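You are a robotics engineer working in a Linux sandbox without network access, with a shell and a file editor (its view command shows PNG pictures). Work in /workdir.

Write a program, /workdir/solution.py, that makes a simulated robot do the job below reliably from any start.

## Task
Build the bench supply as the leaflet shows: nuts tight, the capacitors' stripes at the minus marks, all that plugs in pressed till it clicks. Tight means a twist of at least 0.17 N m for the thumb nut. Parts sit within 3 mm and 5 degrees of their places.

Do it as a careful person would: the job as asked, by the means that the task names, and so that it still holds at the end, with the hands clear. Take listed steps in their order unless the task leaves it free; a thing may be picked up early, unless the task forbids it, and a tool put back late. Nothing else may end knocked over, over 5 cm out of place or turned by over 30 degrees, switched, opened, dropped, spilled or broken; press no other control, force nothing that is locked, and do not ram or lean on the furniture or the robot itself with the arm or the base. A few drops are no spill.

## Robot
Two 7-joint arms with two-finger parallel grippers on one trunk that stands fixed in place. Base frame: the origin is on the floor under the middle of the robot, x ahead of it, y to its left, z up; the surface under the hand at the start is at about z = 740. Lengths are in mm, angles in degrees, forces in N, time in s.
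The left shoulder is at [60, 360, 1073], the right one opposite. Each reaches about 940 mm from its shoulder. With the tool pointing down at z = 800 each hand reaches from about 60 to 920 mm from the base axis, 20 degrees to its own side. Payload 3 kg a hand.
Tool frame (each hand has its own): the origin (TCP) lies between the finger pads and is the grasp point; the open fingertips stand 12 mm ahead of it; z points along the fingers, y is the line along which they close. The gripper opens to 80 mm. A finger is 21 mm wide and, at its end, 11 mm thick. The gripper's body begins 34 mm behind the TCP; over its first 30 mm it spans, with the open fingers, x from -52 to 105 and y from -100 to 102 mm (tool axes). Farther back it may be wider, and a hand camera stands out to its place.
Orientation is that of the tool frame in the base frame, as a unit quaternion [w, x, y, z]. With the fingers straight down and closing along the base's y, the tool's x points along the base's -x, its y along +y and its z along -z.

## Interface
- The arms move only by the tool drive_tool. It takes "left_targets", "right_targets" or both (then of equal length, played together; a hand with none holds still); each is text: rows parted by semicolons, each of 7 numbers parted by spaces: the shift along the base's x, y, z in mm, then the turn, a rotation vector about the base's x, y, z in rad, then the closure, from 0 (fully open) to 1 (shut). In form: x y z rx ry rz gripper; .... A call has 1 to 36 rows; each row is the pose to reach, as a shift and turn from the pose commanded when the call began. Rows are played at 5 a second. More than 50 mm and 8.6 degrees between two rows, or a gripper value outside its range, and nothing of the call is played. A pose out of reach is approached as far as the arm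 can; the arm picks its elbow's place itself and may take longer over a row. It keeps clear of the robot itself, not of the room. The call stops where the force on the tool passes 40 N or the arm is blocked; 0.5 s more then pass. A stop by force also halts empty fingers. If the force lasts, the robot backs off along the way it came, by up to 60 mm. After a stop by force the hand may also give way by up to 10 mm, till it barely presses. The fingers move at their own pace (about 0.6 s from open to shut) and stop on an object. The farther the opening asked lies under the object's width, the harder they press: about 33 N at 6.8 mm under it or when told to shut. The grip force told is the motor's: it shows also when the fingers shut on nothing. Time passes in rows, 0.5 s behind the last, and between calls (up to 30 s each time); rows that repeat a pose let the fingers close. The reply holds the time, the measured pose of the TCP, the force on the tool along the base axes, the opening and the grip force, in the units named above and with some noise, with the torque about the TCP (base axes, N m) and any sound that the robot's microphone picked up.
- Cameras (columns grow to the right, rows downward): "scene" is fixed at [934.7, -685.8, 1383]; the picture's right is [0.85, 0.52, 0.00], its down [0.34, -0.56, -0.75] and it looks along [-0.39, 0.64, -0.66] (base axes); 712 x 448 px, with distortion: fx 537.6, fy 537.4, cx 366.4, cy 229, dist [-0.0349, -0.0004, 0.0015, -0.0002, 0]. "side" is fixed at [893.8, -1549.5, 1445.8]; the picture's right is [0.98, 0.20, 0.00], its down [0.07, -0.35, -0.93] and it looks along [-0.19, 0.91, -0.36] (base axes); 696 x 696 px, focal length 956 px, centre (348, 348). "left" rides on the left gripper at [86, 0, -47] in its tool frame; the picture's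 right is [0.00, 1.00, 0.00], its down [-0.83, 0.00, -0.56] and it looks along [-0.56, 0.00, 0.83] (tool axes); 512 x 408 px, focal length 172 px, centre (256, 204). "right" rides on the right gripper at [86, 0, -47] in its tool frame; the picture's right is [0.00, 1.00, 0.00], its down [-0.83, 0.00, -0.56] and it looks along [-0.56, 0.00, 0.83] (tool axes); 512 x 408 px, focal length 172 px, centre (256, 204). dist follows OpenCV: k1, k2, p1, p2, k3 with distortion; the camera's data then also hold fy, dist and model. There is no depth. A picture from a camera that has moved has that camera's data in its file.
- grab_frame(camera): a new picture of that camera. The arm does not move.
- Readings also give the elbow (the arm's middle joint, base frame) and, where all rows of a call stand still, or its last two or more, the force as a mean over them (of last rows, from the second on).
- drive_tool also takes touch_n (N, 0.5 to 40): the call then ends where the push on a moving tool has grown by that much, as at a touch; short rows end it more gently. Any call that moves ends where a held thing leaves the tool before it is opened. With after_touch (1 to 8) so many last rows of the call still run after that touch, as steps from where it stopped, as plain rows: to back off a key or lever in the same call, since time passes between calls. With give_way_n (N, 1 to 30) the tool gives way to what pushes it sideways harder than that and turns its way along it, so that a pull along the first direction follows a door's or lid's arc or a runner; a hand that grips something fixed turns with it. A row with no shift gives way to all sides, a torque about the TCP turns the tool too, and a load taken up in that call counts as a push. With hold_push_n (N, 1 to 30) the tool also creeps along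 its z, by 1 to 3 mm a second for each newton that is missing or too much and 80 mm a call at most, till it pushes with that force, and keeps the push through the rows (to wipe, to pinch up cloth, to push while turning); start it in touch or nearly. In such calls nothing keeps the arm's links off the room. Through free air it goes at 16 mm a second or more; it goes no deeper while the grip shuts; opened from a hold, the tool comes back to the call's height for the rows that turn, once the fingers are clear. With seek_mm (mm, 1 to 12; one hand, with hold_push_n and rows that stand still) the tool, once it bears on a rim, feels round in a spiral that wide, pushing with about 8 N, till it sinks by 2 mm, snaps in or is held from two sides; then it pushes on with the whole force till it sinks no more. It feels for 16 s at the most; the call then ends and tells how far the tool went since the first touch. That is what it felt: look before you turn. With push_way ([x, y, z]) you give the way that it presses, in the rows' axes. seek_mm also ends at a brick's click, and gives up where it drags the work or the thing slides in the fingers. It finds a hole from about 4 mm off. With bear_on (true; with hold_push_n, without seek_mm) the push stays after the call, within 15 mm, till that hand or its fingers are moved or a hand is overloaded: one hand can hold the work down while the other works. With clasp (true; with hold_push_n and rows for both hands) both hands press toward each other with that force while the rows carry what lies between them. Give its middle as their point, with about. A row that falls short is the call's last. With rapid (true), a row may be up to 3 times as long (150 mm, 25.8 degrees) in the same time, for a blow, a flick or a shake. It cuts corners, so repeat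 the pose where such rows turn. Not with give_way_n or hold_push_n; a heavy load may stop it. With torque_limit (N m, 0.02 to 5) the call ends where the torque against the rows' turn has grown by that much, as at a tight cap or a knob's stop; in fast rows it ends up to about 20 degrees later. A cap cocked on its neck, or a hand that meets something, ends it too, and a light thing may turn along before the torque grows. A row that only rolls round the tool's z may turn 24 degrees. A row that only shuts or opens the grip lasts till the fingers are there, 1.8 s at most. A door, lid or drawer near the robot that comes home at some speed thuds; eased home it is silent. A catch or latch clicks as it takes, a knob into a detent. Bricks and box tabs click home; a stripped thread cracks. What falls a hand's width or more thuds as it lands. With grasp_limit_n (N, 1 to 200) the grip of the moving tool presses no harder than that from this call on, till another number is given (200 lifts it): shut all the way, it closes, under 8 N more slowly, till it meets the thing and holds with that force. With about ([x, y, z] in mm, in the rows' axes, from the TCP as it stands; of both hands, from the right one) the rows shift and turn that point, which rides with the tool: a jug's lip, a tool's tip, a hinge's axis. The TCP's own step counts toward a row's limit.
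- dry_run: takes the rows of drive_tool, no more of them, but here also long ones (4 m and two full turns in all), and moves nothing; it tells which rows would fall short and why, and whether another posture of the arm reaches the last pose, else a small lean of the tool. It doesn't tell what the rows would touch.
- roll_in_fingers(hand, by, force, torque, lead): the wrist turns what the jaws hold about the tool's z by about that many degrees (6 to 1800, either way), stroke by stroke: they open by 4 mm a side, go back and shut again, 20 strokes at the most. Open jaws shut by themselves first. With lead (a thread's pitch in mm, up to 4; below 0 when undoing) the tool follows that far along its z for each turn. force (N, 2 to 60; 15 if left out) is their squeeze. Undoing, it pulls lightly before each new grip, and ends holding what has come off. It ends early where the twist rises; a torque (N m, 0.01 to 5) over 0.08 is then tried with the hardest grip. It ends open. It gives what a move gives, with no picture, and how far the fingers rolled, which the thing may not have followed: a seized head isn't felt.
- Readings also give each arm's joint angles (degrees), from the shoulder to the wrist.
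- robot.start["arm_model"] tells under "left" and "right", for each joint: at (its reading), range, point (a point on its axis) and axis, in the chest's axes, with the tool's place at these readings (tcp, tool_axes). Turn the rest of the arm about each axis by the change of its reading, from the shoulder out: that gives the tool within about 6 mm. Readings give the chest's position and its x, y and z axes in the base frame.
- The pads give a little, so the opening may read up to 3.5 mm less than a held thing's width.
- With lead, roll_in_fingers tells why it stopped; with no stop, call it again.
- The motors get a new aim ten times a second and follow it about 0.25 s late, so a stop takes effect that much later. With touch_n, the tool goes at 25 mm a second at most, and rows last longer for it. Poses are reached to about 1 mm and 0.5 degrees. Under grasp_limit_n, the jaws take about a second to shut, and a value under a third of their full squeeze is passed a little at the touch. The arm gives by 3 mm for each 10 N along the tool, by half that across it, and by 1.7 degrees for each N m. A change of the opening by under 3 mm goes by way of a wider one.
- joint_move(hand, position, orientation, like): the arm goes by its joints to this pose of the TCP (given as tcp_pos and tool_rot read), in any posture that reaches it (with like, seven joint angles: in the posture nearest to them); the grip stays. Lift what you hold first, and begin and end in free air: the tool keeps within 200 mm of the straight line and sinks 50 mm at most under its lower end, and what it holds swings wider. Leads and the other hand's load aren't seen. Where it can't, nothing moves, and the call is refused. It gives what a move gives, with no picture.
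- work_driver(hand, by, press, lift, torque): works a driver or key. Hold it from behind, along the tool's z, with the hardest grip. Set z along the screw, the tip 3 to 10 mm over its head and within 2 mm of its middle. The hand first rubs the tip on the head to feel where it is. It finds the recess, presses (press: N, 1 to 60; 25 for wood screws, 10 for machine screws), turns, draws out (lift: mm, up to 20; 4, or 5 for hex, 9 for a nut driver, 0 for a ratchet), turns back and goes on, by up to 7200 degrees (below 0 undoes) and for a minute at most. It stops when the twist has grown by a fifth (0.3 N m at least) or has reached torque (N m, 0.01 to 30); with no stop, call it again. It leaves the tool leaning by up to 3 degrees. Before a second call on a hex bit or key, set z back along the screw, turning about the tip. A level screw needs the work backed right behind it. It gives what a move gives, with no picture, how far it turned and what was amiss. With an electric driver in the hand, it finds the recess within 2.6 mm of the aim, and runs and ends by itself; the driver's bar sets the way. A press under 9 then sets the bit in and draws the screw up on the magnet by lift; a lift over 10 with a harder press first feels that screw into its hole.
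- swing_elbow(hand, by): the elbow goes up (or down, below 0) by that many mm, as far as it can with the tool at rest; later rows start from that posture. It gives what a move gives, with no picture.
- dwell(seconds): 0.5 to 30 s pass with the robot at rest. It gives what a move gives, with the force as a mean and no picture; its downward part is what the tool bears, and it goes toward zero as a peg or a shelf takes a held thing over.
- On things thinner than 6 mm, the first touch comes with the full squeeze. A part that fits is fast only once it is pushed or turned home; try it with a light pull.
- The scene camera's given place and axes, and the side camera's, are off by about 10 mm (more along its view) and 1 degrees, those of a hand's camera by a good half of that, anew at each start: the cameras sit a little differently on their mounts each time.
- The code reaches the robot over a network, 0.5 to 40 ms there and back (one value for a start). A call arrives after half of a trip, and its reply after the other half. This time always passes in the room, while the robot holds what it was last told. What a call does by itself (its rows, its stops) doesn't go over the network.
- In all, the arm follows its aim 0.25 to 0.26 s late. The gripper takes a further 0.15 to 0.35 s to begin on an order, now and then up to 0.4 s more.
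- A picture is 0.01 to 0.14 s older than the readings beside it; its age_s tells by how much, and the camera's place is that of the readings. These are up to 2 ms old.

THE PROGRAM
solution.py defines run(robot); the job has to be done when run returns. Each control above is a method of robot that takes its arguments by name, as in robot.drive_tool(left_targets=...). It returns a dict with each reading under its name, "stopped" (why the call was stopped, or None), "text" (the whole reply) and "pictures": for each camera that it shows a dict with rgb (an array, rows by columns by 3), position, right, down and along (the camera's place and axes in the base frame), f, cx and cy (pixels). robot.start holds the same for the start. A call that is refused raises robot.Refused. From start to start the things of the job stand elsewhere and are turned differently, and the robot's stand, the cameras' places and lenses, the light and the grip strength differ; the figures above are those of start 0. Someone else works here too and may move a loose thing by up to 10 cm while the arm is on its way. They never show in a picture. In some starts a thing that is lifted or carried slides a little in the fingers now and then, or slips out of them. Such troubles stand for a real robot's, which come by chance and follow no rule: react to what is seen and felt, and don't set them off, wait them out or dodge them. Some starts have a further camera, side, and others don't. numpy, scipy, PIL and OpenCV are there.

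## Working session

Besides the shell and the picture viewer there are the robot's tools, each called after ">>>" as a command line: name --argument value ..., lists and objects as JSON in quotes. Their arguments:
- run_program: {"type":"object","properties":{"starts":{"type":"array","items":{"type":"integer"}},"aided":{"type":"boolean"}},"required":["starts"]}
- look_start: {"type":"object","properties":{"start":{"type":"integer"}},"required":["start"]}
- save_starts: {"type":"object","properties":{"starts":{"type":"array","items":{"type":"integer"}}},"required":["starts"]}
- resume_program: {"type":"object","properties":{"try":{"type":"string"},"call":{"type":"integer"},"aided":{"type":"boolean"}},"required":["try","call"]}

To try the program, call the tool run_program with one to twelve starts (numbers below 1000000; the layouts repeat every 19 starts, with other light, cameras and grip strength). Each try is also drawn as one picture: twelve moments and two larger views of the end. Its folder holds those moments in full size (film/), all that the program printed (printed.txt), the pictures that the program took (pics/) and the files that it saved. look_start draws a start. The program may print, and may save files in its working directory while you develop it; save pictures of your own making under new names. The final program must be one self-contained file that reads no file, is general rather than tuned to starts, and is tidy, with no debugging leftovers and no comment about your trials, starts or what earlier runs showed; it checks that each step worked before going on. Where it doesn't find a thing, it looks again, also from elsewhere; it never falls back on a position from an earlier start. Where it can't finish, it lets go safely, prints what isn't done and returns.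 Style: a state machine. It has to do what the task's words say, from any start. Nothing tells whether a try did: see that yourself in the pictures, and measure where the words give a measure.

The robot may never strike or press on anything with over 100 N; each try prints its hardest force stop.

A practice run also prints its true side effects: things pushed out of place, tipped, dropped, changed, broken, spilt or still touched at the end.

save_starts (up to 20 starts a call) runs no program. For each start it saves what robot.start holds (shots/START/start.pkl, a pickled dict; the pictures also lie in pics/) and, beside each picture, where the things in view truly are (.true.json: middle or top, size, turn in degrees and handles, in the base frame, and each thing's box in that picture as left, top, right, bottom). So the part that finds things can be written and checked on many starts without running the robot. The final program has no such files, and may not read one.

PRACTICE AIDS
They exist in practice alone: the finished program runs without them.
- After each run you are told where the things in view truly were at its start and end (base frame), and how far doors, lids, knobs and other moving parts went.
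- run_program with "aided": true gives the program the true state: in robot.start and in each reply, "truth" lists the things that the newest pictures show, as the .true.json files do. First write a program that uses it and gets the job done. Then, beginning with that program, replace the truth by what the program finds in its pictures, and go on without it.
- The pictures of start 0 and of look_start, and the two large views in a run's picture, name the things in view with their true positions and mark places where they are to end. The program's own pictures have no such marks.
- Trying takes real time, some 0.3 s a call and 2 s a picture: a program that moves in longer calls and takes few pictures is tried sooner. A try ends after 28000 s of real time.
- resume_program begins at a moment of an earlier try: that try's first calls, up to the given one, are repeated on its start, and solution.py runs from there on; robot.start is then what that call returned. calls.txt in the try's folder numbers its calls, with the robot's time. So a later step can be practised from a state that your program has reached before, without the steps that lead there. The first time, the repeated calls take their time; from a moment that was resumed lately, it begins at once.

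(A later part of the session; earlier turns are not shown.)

```bash
cd /workdir; cat src/d_view.py src/e_find.py
```

```text
# ---------------------------------------------------------------- pictures

class View:
    """One picture of a hand camera, with the hand's pose and opening at that moment."""

    def __init__(self, picture, tool, opening, mount, bench_colour):
        self.rgb = np.ascontiguousarray(picture["rgb"])
        self.colours = self.rgb.astype(np.float32)
        self.focal = picture["f"]
        self.centre = np.array([picture["cx"], picture["cy"]]) - 0.5
        self.told = shift(*picture["position"])
        self.told[:3, :3] = Rotation.from_matrix(
            np.stack([picture["right"], picture["down"], picture["along"]], 1)).as_matrix()
        self.tool, self.opening, self.hand = tool, opening, HAND_BODY + fingers(opening)
        self.bench_colour = bench_colour
        self.remount(mount)

    def remount(self, mount):
        self.pose = self.told @ mount
        self.eye = self.pose[:3, 3]
        self.open = np.pad(np.ones(np.array(self.rgb.shape[:2]) - 8, np.uint8), 4)
        for solid in self.hand:
            pixels = self.project(carry(self.tool, solid.skin(20.0))).clip(-1e4, 1e4)
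            cv2.fillConvexPoly(self.open, cv2.convexHull(pixels.astype(np.int32)), 0)

    def project(self, points):
        local = (points - self.eye) @ self.pose[:3, :3]
        return local[..., :2] / np.maximum(local[..., 2:], 1.0) * self.focal + self.centre

    def shows(self, pixels):
        """Which pixels lie in the picture and off the hand."""
        return cv2.remap(self.open, pixels.astype(np.float32), None, cv2.INTER_NEAREST) > 0

    def worth(self, points):
        """Near and steep views of a place count for more."""
        way = (self.eye - points).astype(np.float32)
        return (200 * way[..., 2] / np.einsum("...i,...i", way, way)) ** 2

    def clear(self, points, things=()):
        """Which points neither the hand nor one of the things hides."""
        pixels = self.project(points)
        free = ((pixels >= 5) & (pixels < np.array(self.rgb.shape[1::-1]) - 5)).all(-1)
        middle = points.mean(0)
        spread = np.linalg.norm(points - middle, axis=1).max()
        near = [t for t in things if off_line(t.pose[:2, 3], middle[:2], self.eye[:2]) < t.kind.radius + spread]
        for solids, pose in [(self.hand, self.tool)] + [(t.kind.solids, t.pose) for t in near]:
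            back = inverse(pose)
            free &= ~hidden(solids, carry(back, points), carry(back, self.eye), 0.8)
        return free

    def sample(self, pixels):
        return cv2.remap(self.colours, pixels.astype(np.float32), None, cv2.INTER_CUBIC)

    def tones(self, colours):
        """Colours of this picture, in the terms in which a kind of part has them."""
        red, green, blue = np.moveaxis(np.log(colours.clip(0) + 4), -1, 0)
        return np.stack([red - green, blue - green, (red + green + blue) / 3], -1) - self.bench_colour


HAND_BODY = (Box((64, 204), -100, -34), Box((24, 36), -90, -42, (-42, 0)))


@cache
def fingers(opening):
    """The fingers in the tool frame."""
    return tuple(Box((21, outer - inner), low, high, (0, side * (opening + inner + outer) / 2))
                 for inner, outer, low, high in ((0, 11, -8, 12), (2, 17, -16, -2), (4, 22, -24, -10), (4, 27, -34, -20))
                 for side in (-1, 1))


def calibrate(views):
    """Finds how the camera really sits on its hand, from points seen in several of the views."""
    sift, found = cv2.SIFT_create(contrastThreshold=0.02, enable_precise_upscale=True), []
    mask = np.full(views[0].rgb.shape[:2], 255, np.uint8)
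    mask[250:, :200] = mask[250:, 320:] = mask[350:] = 0
    for view in views:
        keys, looks = sift.detectAndCompute(cv2.cvtColor(view.rgb, cv2.COLOR_RGB2GRAY), mask)
        rays = np.c_[(np.array([k.pt for k in keys]) - view.centre) / view.focal, np.ones(len(keys))]
        found.append((rays, np.sqrt(looks / looks.sum(1, keepdims=True))))
    pairs = [(i, j, found[i][0][a.queryIdx], found[j][0][a.trainIdx])
             for i, j in itertools.combinations(range(len(views)), 2)
             for a, b in cv2.BFMatcher().knnMatch(found[i][1], found[j][1], k=2)
             if a.distance < 0.72 * b.distance]
    first, second, rays_a, rays_b = map(np.array, zip(*pairs))

    def misses(x):
        poses = np.array([view.told for view in views]) @ moved(x)
        one, two = poses[first], poses[second]
        a = np.einsum("nij,nj->ni", one[:, :3, :3], rays_a)
        b = np.einsum("nij,nj->ni", two[:, :3, :3], rays_b)
        base, normal = two[:, :3, 3] - one[:, :3, 3], np.cross(a, b)
        lines = np.c_[np.einsum("nij,ni->nj", one[:, :3, :2], np.cross(b, base)),
                      np.einsum("nij,ni->nj", two[:, :3, :2], np.cross(base, a))]
        depths = [(np.cross(base, ray) * normal).sum(1) / ((normal ** 2).sum(1) + 1e-12) for ray in (b, a)]
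        error = (base * normal).sum(1) / (np.linalg.norm(lines, axis=1) + 1e-9) * views[0].focal
        return error, (np.minimum(*depths) > 40) & (depths[0] < 1500), one[:, :3, 3] + a * depths[0][:, None]

    x, scale = np.zeros(6), np.array([6, 6, 6, 1.1, 1.1, 1.1])
    for limit in (8, 3, 1.5, 0.8, 0.6):
        error, ahead, points = misses(x)
        good = ahead & (np.abs(error) < limit)
        x = least_squares(lambda x: np.r_[misses(x)[0][good], 0.2 * x / scale], x,
                          loss="soft_l1", f_scale=limit / 4, x_scale=scale).x
    return moved(x), points[good]


def edge_pixels(view, kind, pose, others):
    """The model's edge points that this view shows: points, pixels and normals in the picture."""
    edges = kind.edges(carry(inverse(pose), view.eye))
    if upright(pose):
        edges = edges[edges[:, 2] > -0.1]
    if not len(edges):
        return np.zeros((3, 0, 3))
    points = carry(pose, edges[:, :3])
    pixels = view.project(points)
    tangents = view.project(carry(pose, edges[:, :3] + 0.1 * edges[:, 3:])) - pixels
    lengths = np.linalg.norm(tangents, axis=1)
    keep = view.clear(points, others) & (lengths > 0.015)
    normals = tangents[keep][:, ::-1] * (1, -1) / lengths[keep, None]
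    return edges[keep, :3], pixels[keep], normals


def nearest_edges(view, pixels, normals, reach):
    """How far along each normal the picture has an edge, and how strong it is."""
    steps = np.arange(-reach - 1.5, reach + 1.6, 0.5)
    lines = pixels[:, None] + steps[None, :, None] * normals[:, None]
    across = (normals[:, ::-1] * (-1, 1))[:, None]
    profile = sum(view.sample(lines + k * across) for k in (-1, 0, 1)) / 3
    slope = np.linalg.norm(profile[:, 3:] - profile[:, :-3], axis=2)
    offsets = (steps[3:] + steps[:-3]) / 2
    peaks = (slope[:, 1:-1] >= slope[:, 2:]) & (slope[:, 1:-1] >= slope[:, :-2])
    best = (np.sqrt(slope[:, 1:-1]) * peaks * np.exp(-0.5 * (offsets[1:-1] / reach) ** 2)).argmax(1) + 1
    rows = np.arange(len(pixels))
    before, top, after = (slope[rows, best + k] for k in (-1, 0, 1))
    fine = np.clip(0.25 * (before - after) / np.minimum(before - 2 * top + after, -1e-6), -0.5, 0.5)
    return offsets[best] + fine, top * peaks[rows, best - 1]


def match_edges(kind, pose_at, freedom, views, others, reaches):
    """Finds the values x at which the model, at pose_at(x, view), lies on the edges in the views.

    freedom tells how far each value may stray. Returns x and which edge points are borne out.
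    """
    x, prior = np.zeros(len(freedom)), np.diag(0.5 / np.square(freedom))
    for reach in reaches:
        slopes, errors, strengths = [], [], []
        for view in views:
            points, pixels, normals = edge_pixels(view, kind, pose_at(x, view), others)
            if len(points) < 5:
                continue
            error, strength = nearest_edges(view, pixels, normals, reach)
            nudged = [view.project(carry(pose_at(x + 0.01 * unit, view), points)) for unit in np.eye(len(x))]
            slopes.append(((np.array(nudged) - pixels) * normals).sum(2).T / 0.01)
            errors.append(error)
            strengths.append(strength)
        if not errors:
            return x, np.zeros(1, bool)
        slope, error = np.vstack(slopes), np.concatenate(errors)
        trust, step = np.clip((np.concatenate(strengths) - 8) / 25, 0, 1), 0 * x
        for _ in range(6):
            weight = trust / (1 + ((error - slope @ step) / (0.3 * reach)) ** 2) ** 2
            step = np.linalg.solve(slope.T @ (slope * weight[:, None]) + prior,
                                   slope.T @ (weight * error) - prior @ x)
        x = x + step
    return x, (np.abs(error - slope @ step) < 0.8) & (trust > 0.1)


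def fit(kind, pose, views, others=(), freedom=None, axes=None, reaches=(4, 3, 2, 1.5, 1.5)):
    """The pose near this one that the views bear out best, and the share of its edges that they do.

    freedom tells how far it may shift along and turn about the axes; without it, it stays standing.
    """
    freedom = np.array(freedom or (20, 20, 0, 0, 0, 20 if kind.period or not upright(pose) else 0), float)
    axes = shift(*carry(pose, kind.middle)) if axes is None else axes
    local, free = inverse(axes) @ pose, np.eye(6)[freedom > 0]

    def pose_at(x, _):
        return axes @ moved(x @ free) @ local

    x, borne_out = match_edges(kind, pose_at, freedom[freedom > 0], views, others, reaches)
    return pose_at(x, None), float(borne_out.mean())


def evidence(kind, pose, views, others):
    """How many of the model's edge points the views bear out at this pose, less those they do not."""
    borne_out = match_edges(kind, lambda x, _: pose @ shift(*x), (0.1,) * 3, views, others, (1.5,))[1]
    return float((borne_out - 0.45).sum())


def refine_mount(views, thing):
    """The last correction to a camera's mount, from a known thing that stands on the bench."""
    def pose_at(x, view):
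        return view.pose @ inverse(view.pose @ moved(x[:6])) @ thing.pose @ placed(x[6], x[7], 0, x[8])

    freedom = (1, 1, 2, 0.2, 0.2, 0.2, 20, 20, 20)
    return moved(match_edges(thing.kind, pose_at, freedom, views, (), (4, 3, 2, 1.5, 1.5, 1.5))[0][:6])


# ---------------------------------------------------------------- finding things

class Area:
    """A level patch of the bench as all the views together show it from above."""

    def __init__(self, views, frame, half, step=1.0):
        self.views, self.frame, self.step = views, frame, step
        self.grid = np.stack(np.meshgrid(*[np.arange(-h, h, step) for h in half]), -1)
        self.fields = {}

    def points(self, height):
        return carry(self.frame, np.dstack([self.grid, np.full(self.grid.shape[:2], height)]))

    def edge_field(self, height):
        """At each place, the direction (as twice its angle) and sureness of an edge at that height."""
        if height not in self.fields:
            points = self.points(height).astype(np.float32)
            total, weights = 0.0, 1e-9
            for view in self.views:
                pixels = view.project(points)
                weight = view.worth(points) * cv2.erode(view.shows(pixels).astype(np.float32), None)
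                picture = view.sample(pixels)
                gx, gy = (cv2.Sobel(picture, cv2.CV_32F, *order) for order in ((1, 0), (0, 1)))
                xx, yy, xy = (np.einsum("ijk,ijk->ij", a, b) for a, b in ((gx, gx), (gy, gy), (gx, gy)))
                total = total + np.array([xx - yy, 2 * xy]) * (weight / (xx + yy + 70 ** 2))
                weights = weights + weight
            self.fields[height] = (total / weights).astype(np.float32)
        return self.fields[height]

    def scores(self, kind, rest, yaw):
        """How well the part's outline lies on the edges, for each place of its middle."""
        outline, size = kind.outline, math.ceil(kind.radius / self.step) + 1
        cells = np.rint(carry(turn("z", yaw), outline[:, :3])[:, :2] / self.step).astype(int) + size
        doubled = 2 * (np.arctan2(outline[:, 4], outline[:, 3]) + math.radians(yaw))
        total, heights = 0.0, 3 * np.rint((rest + outline[:, 2]) / 3)
        for height in np.unique(heights):
            level = heights == height
            if level.mean() < 0.1:
                continue
            for edges, wave in zip(self.edge_field(height), (np.cos, np.sin)):
                stencil = np.zeros((2 * size + 1,) * 2, np.float32)
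                np.add.at(stencil, (cells[level, 1], cells[level, 0]), -wave(doubled[level]))
                total = total + cv2.filter2D(edges, -1, stencil, borderType=cv2.BORDER_CONSTANT)
        return total / len(outline)

    def candidates(self, kind, rest, count):
        """The poses where the part's outline fits best."""
        turns = math.ceil(math.radians(kind.period) * kind.radius / (3 * self.step)) or 1
        yaws = np.arange(turns) * kind.period / turns
        scores = np.array([self.scores(kind, rest, yaw) for yaw in yaws])
        best, which = scores.max(0), scores.argmax(0)
        peaks = np.argwhere(best >= cv2.dilate(best, np.ones((9, 9))))
        peaks = peaks[np.argsort(-best[tuple(peaks.T)])][:count]
        return [self.frame @ placed(*self.grid[i, j], rest, yaws[which[i, j]]) for i, j in peaks]


def colour_of(points, views, others=()):
    """The colour of these points in each view that shows them, and the worth of those views."""
    colours, weights = [], []
    for view in views:
        shown = points[view.clear(points, others)]
        if len(shown) > len(points) / 3:
            colours.append(view.tones(np.median(view.sample(view.project(shown)[None])[0], axis=0)))
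            weights.append(float(view.worth(shown).mean()))
    return np.reshape(colours, (-1, 3)), np.array(weights)


def alike(tones, colour):
    spread = np.r_[0.13 + 0.3 * np.abs(colour[:2]), 0.7]
    return np.exp(-0.5 * (((tones - colour) / spread) ** 2).sum(-1))


def coated(kind, tones):
    """From 0 to 1: whether these could be the part's colours, in light or shade."""
    return np.max([alike(tones + (0, 0, shade), coat)
                   for coat in kind.coats or [kind.colour] for shade in (0, 0.6)], axis=0)


def likeness(kind, pose, views, others):
    """From 0 to 1: whether the part has its colour at this pose."""
    if upright(pose):
        colours, weights = colour_of(carry(pose, kind.face[:, :3]), views, others)
        return float(alike(colours, kind.colour) @ weights / (weights.sum() + 1e-12))
    core = carry(pose, kind.core)
    tones = [view.tones(view.sample(view.project(core)[None])[0])[view.clear(core, others)] for view in views]
    return min(1.0, 1.5 * coated(kind, np.vstack(tones)).sum() / (sum(map(len, tones)) + 1e-12))


def judge(kind, pose, views, others):
    """Fits the part near this pose; returns the pose and, from 0 to 1, how sure it is to be there."""
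    face = carry(pose, kind.face[:, :3])
    views = sorted(views, key=lambda view: -view.worth(face).mean() * view.clear(face, others).mean())[:6]
    if likeness(kind, pose, views, others) < 0.03:
        return pose, 0.0
    pose, share = fit(kind, pose, views, others, reaches=(3, 2, 1.5))
    return pose, share * likeness(kind, pose, views, others) ** 0.3


def search(kind, rest, area, others):
    """All the places in the area where such a part may stand at that height, the surest first."""
    found, large = [], kind.radius > 50
    for pose in area.candidates(kind, rest, 8 if large else 30):
        body = carry(pose, kind.skin[kind.skin[:, 2] > 1])
        if all(thing.gap(body).min() > -4.5 for thing in others):
            found += [judge(kind, pose @ placed(0, aside, 0, yaw), area.views, others)
                      for yaw in ((0, 180) if kind.period == 360 else (0,)) for aside in ((0, -3, 3) if large else (0,))]
    return sorted(found, key=lambda entry: -entry[1])


SIDES = Rotation.create_group("O")


class Clues:
    """Where one view has edges and a part's colours, for trying very many poses of the part at once."""

    def __init__(self, view, kind):
        self.view, self.kind = view, kind
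        self.coat = coated(kind, view.tones(view.colours)).astype(np.float32) * view.open
        picture = np.log(view.colours + 25)
        gx, gy = (cv2.Sobel(picture, cv2.CV_32F, *order) for order in ((1, 0), (0, 1)))
        xx, yy, xy = (np.einsum("ijk,ijk->ij", a, b) for a, b in ((gx, gx), (gy, gy), (gx, gy)))
        self.edges = np.dstack([xx - yy, 2 * xy]) * (view.open / (xx + yy + 0.6))[..., None]

    def at(self, picture, pixels):
        column, row = np.moveaxis(np.rint(pixels).astype(int), -1, 0)
        return picture[row.clip(0, len(picture) - 1), column.clip(0, picture.shape[1] - 1)]

    def promise(self, middles):
        """Whether there is anything like the part about each of these points."""
        size = self.kind.span * self.view.focal / 160
        busy = cv2.GaussianBlur(np.linalg.norm(self.edges, axis=2), (0, 0), size / 1.5)
        return self.at(cv2.GaussianBlur(self.coat, (0, 0), size / 3) * np.minimum(busy, 0.2), self.view.project(middles))

    def scores(self, turns, middles, blur):
        """How well the part fits for each of these turns (matrices) with its middle at these points."""
        kind, view = self.kind, self.view
        sights = np.einsum("nji,nj->ni", turns, view.eye - middles)
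        edges, backs = kind.looks[(sights @ SIGHTS.T).argmax(1)], turns.transpose(0, 2, 1)
        points = (edges[..., :3] - kind.middle) @ backs + middles[:, None]
        pixels = view.project(points)
        x, y = np.moveaxis(view.project(points + edges[..., 3:] @ backs) - pixels, -1, 0)
        found = self.at(cv2.GaussianBlur(self.edges, (0, 0), blur) * (0.6 + 0.7 * blur), pixels)
        lined = (found[..., 0] * (y * y - x * x) - found[..., 1] * 2 * x * y) / (x * x + y * y + 0.02)
        coat = self.at(self.coat, view.project((kind.core - kind.middle) @ backs + middles[:, None]))
        return lined.clip(-0.3, 0.8).mean(1) * np.minimum(1.5 * coat.mean(1) + 0.1, 1)


def apart(points, scores, spacing, count):
    """The indices of the best of the points that keep this distance from each other."""
    chosen, scores = [], scores.copy()
    while len(chosen) < count and scores.max() > -np.inf:
        chosen.append(scores.argmax())
        scores[np.linalg.norm(points - points[chosen[-1]], axis=1) < spacing] = -np.inf
    return chosen


def guesses(kind, views, target, reach, others):
    """Poses near the target in which the part may lie, whichever way up: random tries, the best bred on."""
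    chance, clues = np.random.default_rng(0), [Clues(view, kind) for view in views]
    size = kind.solids[0].skin(4.0).std(0).min()
    middles = (*target[:2], TABLE) + chance.uniform((-reach, -reach, size), (reach, reach, 75), (150000, 3))
    promise = np.mean([np.log(clue.promise(middles) + 0.01) for clue in clues], axis=0)
    best = np.argsort(-promise)[:20000]
    middles, promise = middles[best], promise[best]
    gaps = np.min([middles[:, 2] - TABLE] + [thing.gap(middles) for thing in others], axis=0)
    promise[(gaps < 2) | (gaps > kind.span + 3)] = -np.inf
    places = middles[apart(middles, promise, 0.8 * kind.span, 30)]
    shown = np.array([view.clear(places, others) for view in views])
    origins = chance.integers(len(places), size=50000)
    lying = Rotation.from_rotvec(chance.uniform(0, 2 * np.pi, (35000, 1)) * UP) * SIDES[chance.integers(24, size=35000)]
    turns = Rotation.concatenate([lying, Rotation.random(15000, random_state=0)])
    middles, scale = places[origins], min(0.25 * kind.span, 8)
    for blur in np.geomspace(1.2 + kind.span / 10, 1.0, 6):
        turns = Rotation.from_rotvec(chance.normal(0, 0.7 * scale / kind.span, middles.shape)) * turns
        middles = middles + chance.normal(0, scale, middles.shape)
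        scores = sum(clue.scores(turns.as_matrix(), middles, blur) * seen[origins] for clue, seen in zip(clues, shown))
        scores /= shown.sum(0)[origins] + 1
        ends = np.hstack([middles, middles + kind.span * turns.apply(UP)])
        best = apart(ends, scores, 0.5 * kind.span, 60)
        poses = [shift(*middles[i]) @ spin(turns[i].as_rotvec()) @ shift(*-kind.middle) for i in best]
        best = np.repeat(best, 200)
        turns, middles, origins, scale = turns[best], middles[best], origins[best], 0.62 * scale
    return poses[:12]


def laid(kind, pose):
    """The part tilted to the nearest pose in which it can rest on something level."""
    planes, down = ConvexHull(kind.skin - kind.middle).equations, -pose[2, :3]
    for _ in range(10):
        down = planes[(planes[:, :3] @ down / planes[:, 3]).argmin(), :3]
    tilt = Rotation.align_vectors([-UP], [pose[:3, :3] @ down])[0].as_rotvec()
    middle = carry(pose, kind.middle)
    return shift(*middle) @ spin(tilt) @ shift(*-middle) @ pose


def could_rest(kind, pose, others):
    """Whether something bears the part at this pose, and the body of nothing else passes through it."""
    skin, body = carry(pose, kind.skin), carry(pose, kind.skin[kind.skin[:, 2] > -0.1])
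    inward = body.mean(0) - body
    inner = body + 2 * inward / np.linalg.norm(inward, axis=1, keepdims=True) + 2 * UP
    for thing in others:
        points = carry(inverse(thing.pose), inner)
        if thing.kind is not PANEL and hidden(thing.kind.solids[:1], points, points.mean(0), 0).any():
            return False
    return min([skin[:, 2].min() - TABLE] + [thing.gap(skin).min() for thing in others]) < 3


def settle(kind, pose, views, others, tilting=20):
    """Fits the part near this pose; returns the pose and how sure it is to be there."""
    pose, share = fit(kind, pose, views, others, (20, 20, 20, tilting, tilting, 20), reaches=(4, 3, 2, 1.5))
    body = carry(pose, kind.skin[kind.skin[:, 2] > (1 if upright(pose) else -99)])
    taken = any(thing.gap(body).min() < -6.5 or np.median(thing.gap(carry(pose, kind.core))) < 0 for thing in others)
    if taken or carry(pose, kind.skin)[:, 2].min() < TABLE - 3:
        return pose, 0.0
    return pose, share * likeness(kind, pose, views, others) ** 0.3 * (1 if could_rest(kind, pose, others) else 0.65)


def find_anyhow(kind, views, target, reach, others, hint):
    """The likeliest pose of the part near the target or the hint, however it has fallen, and how sure that is."""
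    area = Area(views, shift(*target[:2], TABLE), (reach + kind.radius,) * 2, 1.3 + 1.3 * (kind.radius > 50))
    standing = [hint] + [pose for rest in (0, 10, 32) for pose in area.candidates(kind, rest, 3)]
    found = [settle(kind, pose, views, others) for pose in standing + guesses(kind, views, target, reach, others)]
    pose, sureness = max(found, key=lambda entry: entry[1])
    middle = kind.core.mean(0)
    found = [settle(kind, pose @ shift(*middle) @ spin(way) @ shift(*-middle), views, others) for way in SIDES.as_rotvec()]
    found.append((pose, sureness))
    least = 0.8 * max(entry[1] for entry in found)
    pose, sureness = max((entry for entry in found if entry[1] >= least),
                         key=lambda entry: evidence(kind, entry[0], views, others))
    resting, nearly = settle(kind, laid(kind, pose), views, others, tilting=0)
    alone = all(thing.gap(carry(resting, kind.skin)).min() > 5 for thing in others)
    return (resting, nearly) if nearly > (0.7 if alone else 0.92) * sureness else (pose, sureness)


def find_leaflet(points, front):
    """The steep plane that most of the points lie on: its normal toward front and a point on it."""
    points = points[(points[:, 2] > TABLE + 20) & (points[:, 2] < TABLE + 300)]
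    best, chance = points[:0], np.random.default_rng(0)
    for _ in range(400 if len(points) > 30 else 0):
        a, b, c = points[chance.choice(len(points), 3, replace=False)]
        normal = np.cross(b - a, c - a)
        normal /= np.linalg.norm(normal) + 1e-9
        near = points[np.abs((points - a) @ normal) < 2]
        if 0.1 < abs(normal[2]) < 0.8 and len(near) > len(best):
            best = near
    if len(best) < 30:
        return None
    middle = best.mean(0)
    normal = np.linalg.svd(best - middle, full_matrices=False)[2][2]
    return normal * np.sign((front - middle) @ normal), middle


def stripe_contrast(pose, views, others):
    """How much paler a capacitor at this pose is on its -y side than next to it; a little, if that is not seen."""
    bearings = np.radians(np.array([-50, -40, -8, 0, 8, 40, 50]) - 90)
    ways = np.c_[np.cos(bearings), np.sin(bearings), 0 * bearings] @ pose[:3, :3].T
    side = pose[:3, 3] + 10.9 * ways + np.arange(10, 30, 4)[:, None, None] * pose[:3, 2]
    total, weights = 0.015, 0.05
    for view in views:
        sight = (view.eye - side[2, 3]) / np.linalg.norm(view.eye - side[2, 3])
        flanks = [i for i in (0, 1, 5, 6) if ways[i] @ sight > 0.3]
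        if flanks and ways[3] @ sight > 0.35 and view.clear(side.reshape(-1, 3), others).all():
            colours = np.log(view.sample(view.project(side)).clip(0) + 4)
            pale = np.median(colours[..., 2] - 0.6 * colours[..., 0], axis=0)
            total += (ways[3] @ sight) * (pale[2:5].min() - pale[flanks].mean())
            weights += ways[3] @ sight
    return total / weights


def pin_contrast(pose, views, others):
    """Up to 1: how much a capacitor's pins at this pose stand out; a little, if they are not seen."""
    points, contrasts = carry(pose, [(0, y, z) for y in (-5, 5) for z in (-2, -3.5, -5)]), [0.3]
    body = Thing(replace(CAPACITOR, solids=CAPACITOR.solids[:1]), pose)
    for view in views:
        side = np.cross(pose[:3, 2], view.eye - points[0])
        lines = points + np.outer((-2.8, 0, 2.8), side / np.linalg.norm(side))[:, None]
        steps = np.diff(np.log(view.sample(view.project(lines)).clip(0) + 15), axis=0)
        contrasts += list(np.linalg.norm(steps, axis=2).min(0)[view.clear(points, [*others, body])])
    return min(np.mean(contrasts), 1)


def turned_by_stripe(thing, views, others):
    """The capacitor's pose, end for end and about its axis, as its stripe and its pins show."""
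    middle = shift(*thing.kind.core.mean(0))
    frames = [thing.pose @ middle @ turn("x", flip) @ turn("z", roll) for flip in (0, 180) for roll in range(0, 360, 20)]
    poses = [fit(STRIPED, frame @ inverse(middle), views, others, (3, 3, 3, 3, 3, 10), frame, reaches=(3, 2, 1.5))[0]
             for frame in frames]
    return max(poses, key=lambda pose: evidence(STRIPED, pose, views, others)
               + 40 * stripe_contrast(pose, views, others) + 40 * pin_contrast(pose, views, others))


def turned_by_dial(thing, views, others):
    """The meter's pose, turned so that its letter, which is below the middle, stands upright."""
    below, above = (colour_of(carry(thing.pose, circle(1.2, 28.3, (0, y))[:, :3]), views, others) for y in (-4, 4))
    brightness = [colours[:, 2] @ weights / (weights.sum() + 1e-12) for colours, weights in (below, above)]
    return thing.pose @ turn("z", 180 * (brightness[0] > brightness[1]))
```

```bash
cd /workdir; cat src/f_arm.py src/g_bench.py
```

```text
# ---------------------------------------------------------------- an arm

CAMERA = np.array([86.0, 0.0, -47.0])
MOST_ROWS = 36
DOWN = [0, 0, -1]
# The joint angles of either arm at its home beside the bench, and when it is ready over the bench.
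HOME_POSTURE, READY_POSTURE = [0, -48, 0, 163, 0, 65, 0], [32, 20, 0, 103, 0, 57, 0]


class Trouble(Exception):
    """Something did not go as it should."""


class Slip(Trouble):
    """The part is no longer in the hand."""


def tip_depth(lean):
    """How far the lowest corner of the fingertips is under the TCP."""
    return 12 * math.cos(math.radians(lean)) + 10.5 * abs(math.sin(math.radians(lean)))


def closure_for(opening):
    return float(np.clip(1 - opening / 80, 0, 1))


def steps_for(way, stride, turning=8.0):
    return max(np.linalg.norm(way[:3]) / stride, np.linalg.norm(way[3:]) / turning)


def eased(steps):
    """The shares of a way of so many full steps at which the rows lie, slow at both ends."""
    count = math.ceil(steps) + 2 if steps > 2 else math.ceil(1.5 * steps + 0.01)
    speeds = np.minimum(np.minimum(np.arange(count), np.arange(count)[::-1]) + 1, 3)
    return np.cumsum(speeds) / speeds.sum()


class Arm:
    """One arm with its hand and camera. Every move is worked out from the measured pose.

    held is the pose, in the tool frame, of the part that it carries.
    """

    def __init__(self, robot, side, sounds):
        self.robot, self.side, self.sounds = robot, side, sounds
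        self.outward = 1 if side == "left" else -1
        self.shoulder = np.array([60.0, 360.0 * self.outward, 1073.0])
        self.home = shift(350, 400 * self.outward, 1050) @ pointing_down(0)
        self.ready = shift(600, 20 * self.outward, 995) @ pointing_down(-32 * self.outward)
        self.mount, self.bench_colour = np.eye(4), np.zeros(3)
        self.closure, self.held = 0.0, None
        self.read(robot.start)

    def read(self, reply):
        w, x, y, z = reply[self.side + "_tool_rot"]
        self.pose = shift(*reply[self.side + "_tcp_pos"])
        self.pose[:3, :3] = Rotation.from_quat([x, y, z, w]).as_matrix()
        self.opening = reply[self.side + "_opening"]
        self.force = np.array(reply[self.side + "_wrist_force"])
        self.text, self.stopped = reply.get("text", ""), reply.get("stopped")
        self.listen(reply)

    def listen(self, reply):
        self.sounds += re.findall(r"\b(snap|pop)\b", " ".join(re.findall("heard:.*", reply.get("text", ""))))
        return reply

    def to_wrist(self, pose):
        """The way from the shoulder to the wrist, with the tool at this pose."""
        return pose[:3, 3] - 207 * pose[:3, 2] - self.shoulder

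    def wrist(self, pose, stray=0):
        """About where the wrist's cross joint is, which sits off the tool's axis; z is that joint's axis.

        As the arm puts its elbow, the joint may stray round the tool's axis by some degrees.
        """
        way = self.to_wrist(pose) @ pose[:3, :3]
        middle = 45 * self.outward
        roll = middle + np.clip(wrap(math.degrees(math.atan2(way[1], -way[0])) - middle), -162, 162)
        return pose @ placed(0, 0, -207, stray - roll) @ shift(88) @ turn("x", -90)

    def spare_reach(self, pose):
        """How much farther the arm could stretch at this pose of the tool."""
        return 719 - float(np.linalg.norm(self.wrist(pose)[:3, 3] - self.shoulder))

    def within_reach(self, pose, spare):
        """The pose, drawn toward the shoulder till the arm has this much reach to spare."""
        way = self.to_wrist(pose)[:2]
        return shift(*way / np.linalg.norm(way) * min(self.spare_reach(pose) - spare, 0)) @ pose

    def spare_bend(self, pose):
        """How much farther the wrist could bend outward at this pose of the tool."""
        way = self.wrist(pose)[:3, 3] - self.shoulder
        length, level = np.linalg.norm(way), np.linalg.norm(way[:2])
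        forearm = math.acos(min((length ** 2 + 47624) / (786 * length), 1)) - math.atan2(way[2], level)
        return math.degrees(math.atan2(-pose[2, 2], pose[:2, 2] @ way[:2] / level) - forearm) + 12

    def easy_yaw(self, pose):
        """The yaw at which the last joint is in the middle of its range, with the tool here."""
        way = self.to_wrist(pose)
        return math.degrees(math.atan2(way[1], way[0])) - 45 * self.outward

    def spare_turn(self, pose):
        return 164 - abs(wrap(heading_of(pose)[0] - self.easy_yaw(pose)))

    def comfort(self, pose):
        """Up to 1: how far the joints are from their limits; below 0 the pose is out of reach."""
        return min(1.0, self.spare_reach(pose) / 25, (self.spare_turn(pose) + 15) / 30, self.spare_bend(pose) / 10)

    def stance(self, pose):
        """A pose as x, y, z, yaw, lean and bank, the yaw counted the way round that the last joint allows."""
        (yaw, lean, bank), easy = heading_of(pose), self.easy_yaw(pose)
        return np.array([*pose[:3, 3], easy + wrap(yaw - easy), lean, bank])

    def line(self, start, goal, stride=40.0, turning=8.0):
        """The rows from start to goal."""
        first, way = self.stance(start), self.stance(goal) - self.stance(start)
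        shares = eased(max(steps_for(way, stride, turning), angle(start, goal) / turning))
        if np.abs(way[3:]).max() < 20:
            return [between(start, goal, share) for share in shares]
        spare = min(self.spare_reach(start), self.spare_reach(goal), 15)
        return [self.within_reach(shift(*v[:3]) @ pointing_down(*v[3:]), spare)
                for v in first + shares[:-1, None] * way] + [goal]

    def rows(self, poses):
        rows, turned = [], np.zeros(3)
        for pose in poses:
            short = twist(self.pose, pose)
            long = short * (1 - 2 * np.pi / (np.linalg.norm(short) + 1e-9))
            turned = min(short, long, key=lambda way: np.linalg.norm(way - turned))
            rows.append([*(pose[:3, 3] - self.pose[:3, 3]), *turned, self.closure])
        return {self.side + "_targets": "; ".join(" ".join(f"{value:.4f}" for value in row) for row in rows)}

    def reaches(self, goals):
        """Whether the arm could go through the goals in straight lines."""
        legs = [self.line(*ends) for ends in zip([self.pose, *goals], goals)]
        poses = [row for leg in legs for row in leg[::-8][::-1]]
        try:
            return "fall short" not in self.listen(self.robot.dry_run(**self.rows(poses)))["text"]
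        except self.robot.Refused:
            return False

    def drive(self, poses, **options):
        """Plays the poses as rows; tells whether they ran to their end."""
        for first in range(0, len(poses), MOST_ROWS):
            self.read(self.robot.drive_tool(**self.rows(poses[first:first + MOST_ROWS]), **options))
            if self.held is not None and "left the tool" in self.text:
                raise Slip("the part has slipped out of the fingers")
            if self.stopped or "out of reach" in self.text:
                return False
        return True

    def glide(self, *goals, stride=40.0, **options):
        """Goes through the goals in straight lines; tells whether it got to the last."""
        rows = [row for ends in zip([self.pose, *goals], goals) for row in self.line(*ends, stride)]
        return self.drive(rows if options else rows + rows[-1:], **options)

    def swing(self, pose, posture):
        """Goes by its joints to a pose in free air, in the posture nearest to this one."""
        x, y, z, w = Rotation.from_matrix(pose[:3, :3]).as_quat().tolist()
        try:
            self.read(self.robot.joint_move(hand=self.side, position=pose[:3, 3].tolist(),
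                                            orientation=[w, x, y, z], like=posture))
        except self.robot.Refused:
            self.glide(pose)
        if distance(self.pose, pose) > 20:
            raise Trouble("the arm was stopped on its way")

    def press(self, force, depth):
        """Goes straight down till it presses with this force, by depth at most, and lets off again."""
        self.glide(raised(self.pose, -depth), stride=1.5, touch_n=force)

    def seek(self):
        """Feels round for the hole that the part in hand has just missed."""
        self.drive([self.pose] * 2, hold_push_n=10, push_way=DOWN, seek_mm=4)

    def set_opening(self, opening, **options):
        self.closure = closure_for(opening)
        self.drive([self.pose] * 2, **options)

    def view(self, reply):
        return View(reply["pictures"][self.side], self.pose, self.opening, self.mount, self.bench_colour)

    def look(self):
        return self.view(self.listen(self.robot.grab_frame(camera=self.side)))




# ---------------------------------------------------------------- the bench

# What there is to find: the kind, how many, and how high above the bench they stand.
STOCK = ((BOARD, 1, 12), (PANEL, 1, 0), (RING, 1, 0), (DISC, 1, 0), (SINK, 1, 32), (RELAY, 1, 32),
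         (FUSE, 1, 32), (CAPACITOR, 2, 11), (RECTIFIER, 1, 11), (METER, 1, 0), (NUT, 3, 0), (SPACER, 2, 0),
         (FAN, 1, 0), (RED_KNOB, 1, 0), (BLUE_KNOB, 1, 0), (HIGH_RACK, 1, 0), (LOW_RACK, 1, 0), (TEST_RIG, 1, 0))
FURNITURE = (HIGH_RACK, LOW_RACK, TEST_RIG)
# The turns about x after which a part is the same again.
FLIPS = {SPACER: (0, 180), RING: (0, 180), FAN: (0, 90, 180, 270)}
SURE = 0.5

# The rest of the hand in the tool frame: its middle, the camera and the wrist, and a bulge on either side.
HAND_BULK = (Box((24, 24), -40, -29.5), Box((56, 50), -90, -48, (60, 0)), Box((17, 50), -90, -53, (96.5, 0)),
             Box((110, 110), -260, -100))
BULGES = {side: (Ball(59.5, (0, y, -82.5)), Ball(55, (0, -y, -85))) for side, y in (("left", -55), ("right", 55))}
WRIST, STRAYS = Cylinder(58, -58, 132), (-33, 0, 33)
HAND_SKIN = np.vstack([solid.skin(14.0) for solid in HAND_BODY + HAND_BULK + BULGES["left"][:1] + BULGES["right"][:1]])
HAND_CORNERS = HAND_SKIN[ConvexHull(HAND_SKIN).vertices]
CELL = 4.0
CELLS = np.stack(np.meshgrid(np.arange(0, 1400, CELL), np.arange(-900, 900, CELL), indexing="ij"), -1)


def cells_of(points):
    return tuple(np.rint((points[:, :2] - CELLS[0, 0]) / CELL).astype(int).clip(0, np.array(CELLS.shape[:2]) - 1).T)


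def best_chassis(area, freedom=None):
    fits = [fit(CHASSIS, pose, area.views, freedom=freedom) for pose in area.candidates(CHASSIS, 0, 3)]
    return max(fits, key=lambda entry: entry[1])


def find_chassis(views):
    """The rough pose of the chassis, from single views that need not be exact."""
    for view in views:
        pose, share = best_chassis(Area([view], shift(550, 0, TABLE), (400, 600), 4.0), (20, 20, 20, 3, 3, 20))
        if share > 0.6:
            return placed(*pose[:2, 3], TABLE, yaw_of(pose))
    raise Trouble("the chassis is not to be seen")


def levelled(kind, pose):
    """The pose without a tilt that is too slight to be real."""
    if kind.span * math.radians(tilt_of(pose)) > 1.8:
        return pose
    x, y, z = carry(pose, kind.middle)
    if abs(z - kind.middle[2] - TABLE) < 2.5:
        z = TABLE + kind.middle[2]
    return placed(x, y, z, yaw_of(pose)) @ shift(*-kind.middle)


class Bench:
    """What is known of the things on the bench."""

    def __init__(self, chassis):
        self.chassis, self.things, self.leaflet = chassis, [chassis], None
        self.last_seen, self.holes, self.outline = {}, [], None

    def all(self, kind):
        return [thing for thing in self.things if thing.kind is kind]

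    def loose(self, kind):
        return [thing for thing in self.all(kind) if thing.base is None]

    def others(self, thing):
        return [other for other in self.things if other is not thing]

    def missing(self):
        return [kind for kind, count, _ in STOCK if kind not in FURNITURE and len(self.all(kind)) < count]

    def seat(self, step):
        return self.all(step.base)[0].pose @ step.seat

    def move(self, thing, pose):
        """Notes a new pose of the thing, and of all that is built on it."""
        for rider in self.things:
            if rider.base is thing:
                self.move(rider, pose @ inverse(thing.pose) @ rider.pose)
        thing.pose = pose

    def follow_chassis(self, view):
        """Notes where the view shows the chassis, sought round about if need be; tells whether it shows well."""
        chassis = self.chassis
        pose, share = fit(CHASSIS, chassis.pose, [view], self.others(chassis))
        if share < 0.6:
            for guess in Area([view], pose, (250, 200), 2.6).candidates(CHASSIS, 0, 4):
                self.move(chassis, guess)
                guess, better = fit(CHASSIS, guess, [view], self.others(chassis))
                if better > max(share + 0.15, 0.55):
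                    pose, share = guess, better
        self.move(chassis, pose)
        return share > 0.48

    def lose(self, thing):
        self.things.remove(thing)
        self.last_seen[thing.kind] = thing.pose

    def last_pose(self, kind):
        return self.last_seen.get(kind, self.chassis.pose)

    def take_stock(self, views):
        """Searches the views for all the parts. The bench is taken to reach as far as they stand."""
        areas = [Area(views, self.chassis.pose @ shift(60, 50), (470, 230), step) for step in (1.3, 2.6)]
        for kind, count, rest in STOCK:
            for pose, sureness in search(kind, rest, areas[kind.radius > 50], self.things):
                if len(self.all(kind)) < count and all(distance(pose, thing.pose) > 12 for thing in self.all(kind)):
                    if sureness > (0.25 if kind in FURNITURE else SURE):
                        self.things.append(Thing(kind, pose))
                    else:
                        self.last_seen.setdefault(kind, pose)
        self.things += [Thing(STAND, raised(board.pose, -12)) for board in self.all(BOARD)]
        self.outline = cv2.convexHull(self.obstacles()[:, :2].astype(np.float32))
        for thing in self.things[1:]:
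            if not self.orient(thing, views, self.chassis.pose):
                self.lose(thing)

    def found(self, kind, pose, views):
        """Notes a missing part at this pose; returns it, or None if the views do not tell its turn."""
        before = self.last_pose(kind)
        poses = [pose @ shift(*kind.middle) @ turn("x", flip) @ shift(*-kind.middle) for flip in FLIPS.get(kind, (0,))]
        pose = min(poses, key=lambda pose: tilt_of(pose) - 20 * abs(pose[:3, 1] @ before[:3, 1]))
        thing = Thing(kind, levelled(kind, pose))
        if not self.orient(thing, views, before):
            return None
        self.things.append(thing)
        return thing

    def orient(self, thing, views, like):
        """Settles the turn that the outline leaves open, if the views tell it. Parts in a rack lie along it.

        A part that is the same from both sides is taken to be turned more or less like the given pose.
        """
        kind, others = thing.kind, self.others(thing)
        racks = [rack for rack in others if rack.kind in FURNITURE and upright(thing.pose) and kind.pins
                 and abs(rack.gap(thing.pose[None, :3, 3])[0]) < 2.5]
        if racks:
            thing.pose = placed(*thing.pose[:2, 3], racks[0].skin()[:, 2].max(), yaw_of(racks[0].pose))
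        if kind is CAPACITOR and racks:
            contrasts = [stripe_contrast(thing.pose @ turn("z", yaw), views, others) for yaw in (0, 180)]
            thing.pose = thing.pose @ turn("z", 180 * np.argmax(contrasts))
            if np.ptp(contrasts) < 0.15:
                return False
        elif kind is CAPACITOR:
            thing.pose = turned_by_stripe(thing, views, others)
        elif kind is METER:
            thing.pose = turned_by_dial(thing, views, others)
        elif kind.period == 180 and thing.pose[:3, 0] @ like[:3, 0] < 0:
            thing.pose = thing.pose @ turn("z", 180)
        if racks and all(distance(thing.pose, hole.pose) > 5 for hole in self.holes):
            self.holes.append(Thing(kind, thing.pose))
        return True

    def obstacles(self, without=None):
        return np.vstack([thing.skin() for thing in self.others(without)])

    def before_leaflet(self, points):
        return ((points - self.leaflet[1]) @ self.leaflet[0]).min() if self.leaflet else math.inf

    def room(self, arm, tool, opening, obstacles, most):
        """How far the hand stays from the obstacles, the bench and the leaflet at this pose.

        What is lower than the fingertips does not count for the fingers.
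        """
        corners = carry(tool, HAND_CORNERS)
        tips = carry(tool, [(x, y, 12) for x in (-10.5, 10.5) for y in (-opening / 2 - 11, opening / 2 + 11)])
        gaps = [most if tips[:, 2].min() > TABLE + 1 else -most, corners[:, 2].min() - TABLE - 4,
                self.before_leaflet(np.vstack([corners, tips]))]
        wrists = [arm.wrist(tool, stray) for stray in STRAYS]
        for solids, pose, lowest, span in ((fingers(opening), tool, tips[:, 2].min() - 1, 90),
                                           (HAND_BODY + HAND_BULK + BULGES[arm.side], tool, corners[:, 2].min() - most, 230),
                                           *[((WRIST,), wrist, wrist[2, 3] - 145 - most, 170) for wrist in wrists]):
            points = obstacles[obstacles[:, 2] > lowest]
            points = carry(inverse(pose), points[(np.abs(points[:, :2] - pose[:2, 3]) < span).all(1)])
            gaps += [solid.gap(points).min() for solid in solids if len(points) and min(gaps) > -3]
        return float(min(gaps))

    def skyline(self, without):
        """For each of the CELLS, how high the things near it reach."""
        heights, points = np.full(CELLS.shape[:2], TABLE), self.obstacles(without)
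        if self.leaflet:
            normal, point = self.leaflet
            heights = (point[2] - (CELLS - point[:2]) @ normal[:2] / normal[2]).clip(TABLE, TABLE + 300)
        np.maximum.at(heights, cells_of(points), points[:, 2])
        return cv2.dilate(heights, cv2.getStructuringElement(cv2.MORPH_ELLIPSE, (7, 7)))

    def route(self, arm, goal, thing=None, held=None):
        """The rows that take the hand over all that is on its way. With a thing in it, it goes low and slowly."""
        stride, margin = (25, 10) if thing else (40, 22)
        openings = [arm.opening] if thing else np.linspace(arm.opening, 80 * (1 - arm.closure), 4)
        body = np.vstack([HAND_SKIN, *[finger.skin(8.0) for opening in openings for finger in fingers(round(opening))]]
                         + ([carry(held, thing.kind.skin)] if thing else []))
        rows, skyline, needs = [arm.pose] + arm.line(arm.pose, goal, stride), self.skyline(thing), []
        for row in rows:
            points = np.vstack([carry(row, body)] + [carry(arm.wrist(row, stray), WRIST.skin(30.0)) for stray in STRAYS])
            rise = margin + (skyline[cells_of(points)] - points[:, 2]).max()
            needs.append(row[2, 3] + (rise if thing else max(rise, 0)))
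        needs = np.r_[arm.pose[2, 3], maximum_filter1d(needs, 3), goal[2, 3]]
        heights = np.minimum(np.maximum.accumulate(needs), np.maximum.accumulate(needs[::-1])[::-1])
        marks = [arm.pose, *[raised(row, z - row[2, 3]) for row, z in zip(rows, heights[1:])], goal]
        return [between(start, end, share) for start, end in zip(marks, marks[1:])
                for share in np.linspace(0, 1, math.ceil(distance(start, end) / (1.2 * stride) + 0.001) + 1)[1:]]

    def inside(self, point):
        """How far the point is inside the outline of the bench."""
        return cv2.pointPolygonTest(self.outline, point[:2].tolist(), True)

    def places(self, spacing):
        """A grid of points on the bench, and how far inside its outline each is."""
        grid = carry(self.chassis.pose, [(x, y, 0) for x in range(-600, 700, spacing) for y in range(-240, 400, spacing)])
        return grid, np.array([self.inside(point) for point in grid])

    def free_spots(self, without):
        """The places on the bench that have the most room around them."""
        grid, inside = self.places(12)
        gaps = np.minimum(KDTree(self.obstacles(without)[:, :2]).query(grid[:, :2])[0], 1.5 * inside + 20)
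        gaps = np.minimum(gaps, [self.before_leaflet(point) - 30 for point in grid])
        return grid[apart(grid, gaps, 80, 3)]

    def hiding_places(self, kind):
        """Where to look for a missing part: where it was last, then farther and farther from there."""
        first = np.r_[carry(self.last_pose(kind), kind.middle)[:2], TABLE]
        grid, inside = self.places(120)
        away = np.linalg.norm(grid - first, axis=1)
        return [first] + [grid[i] for i in np.argsort(away) if inside[i] > -45 and away[i] > 50]
```

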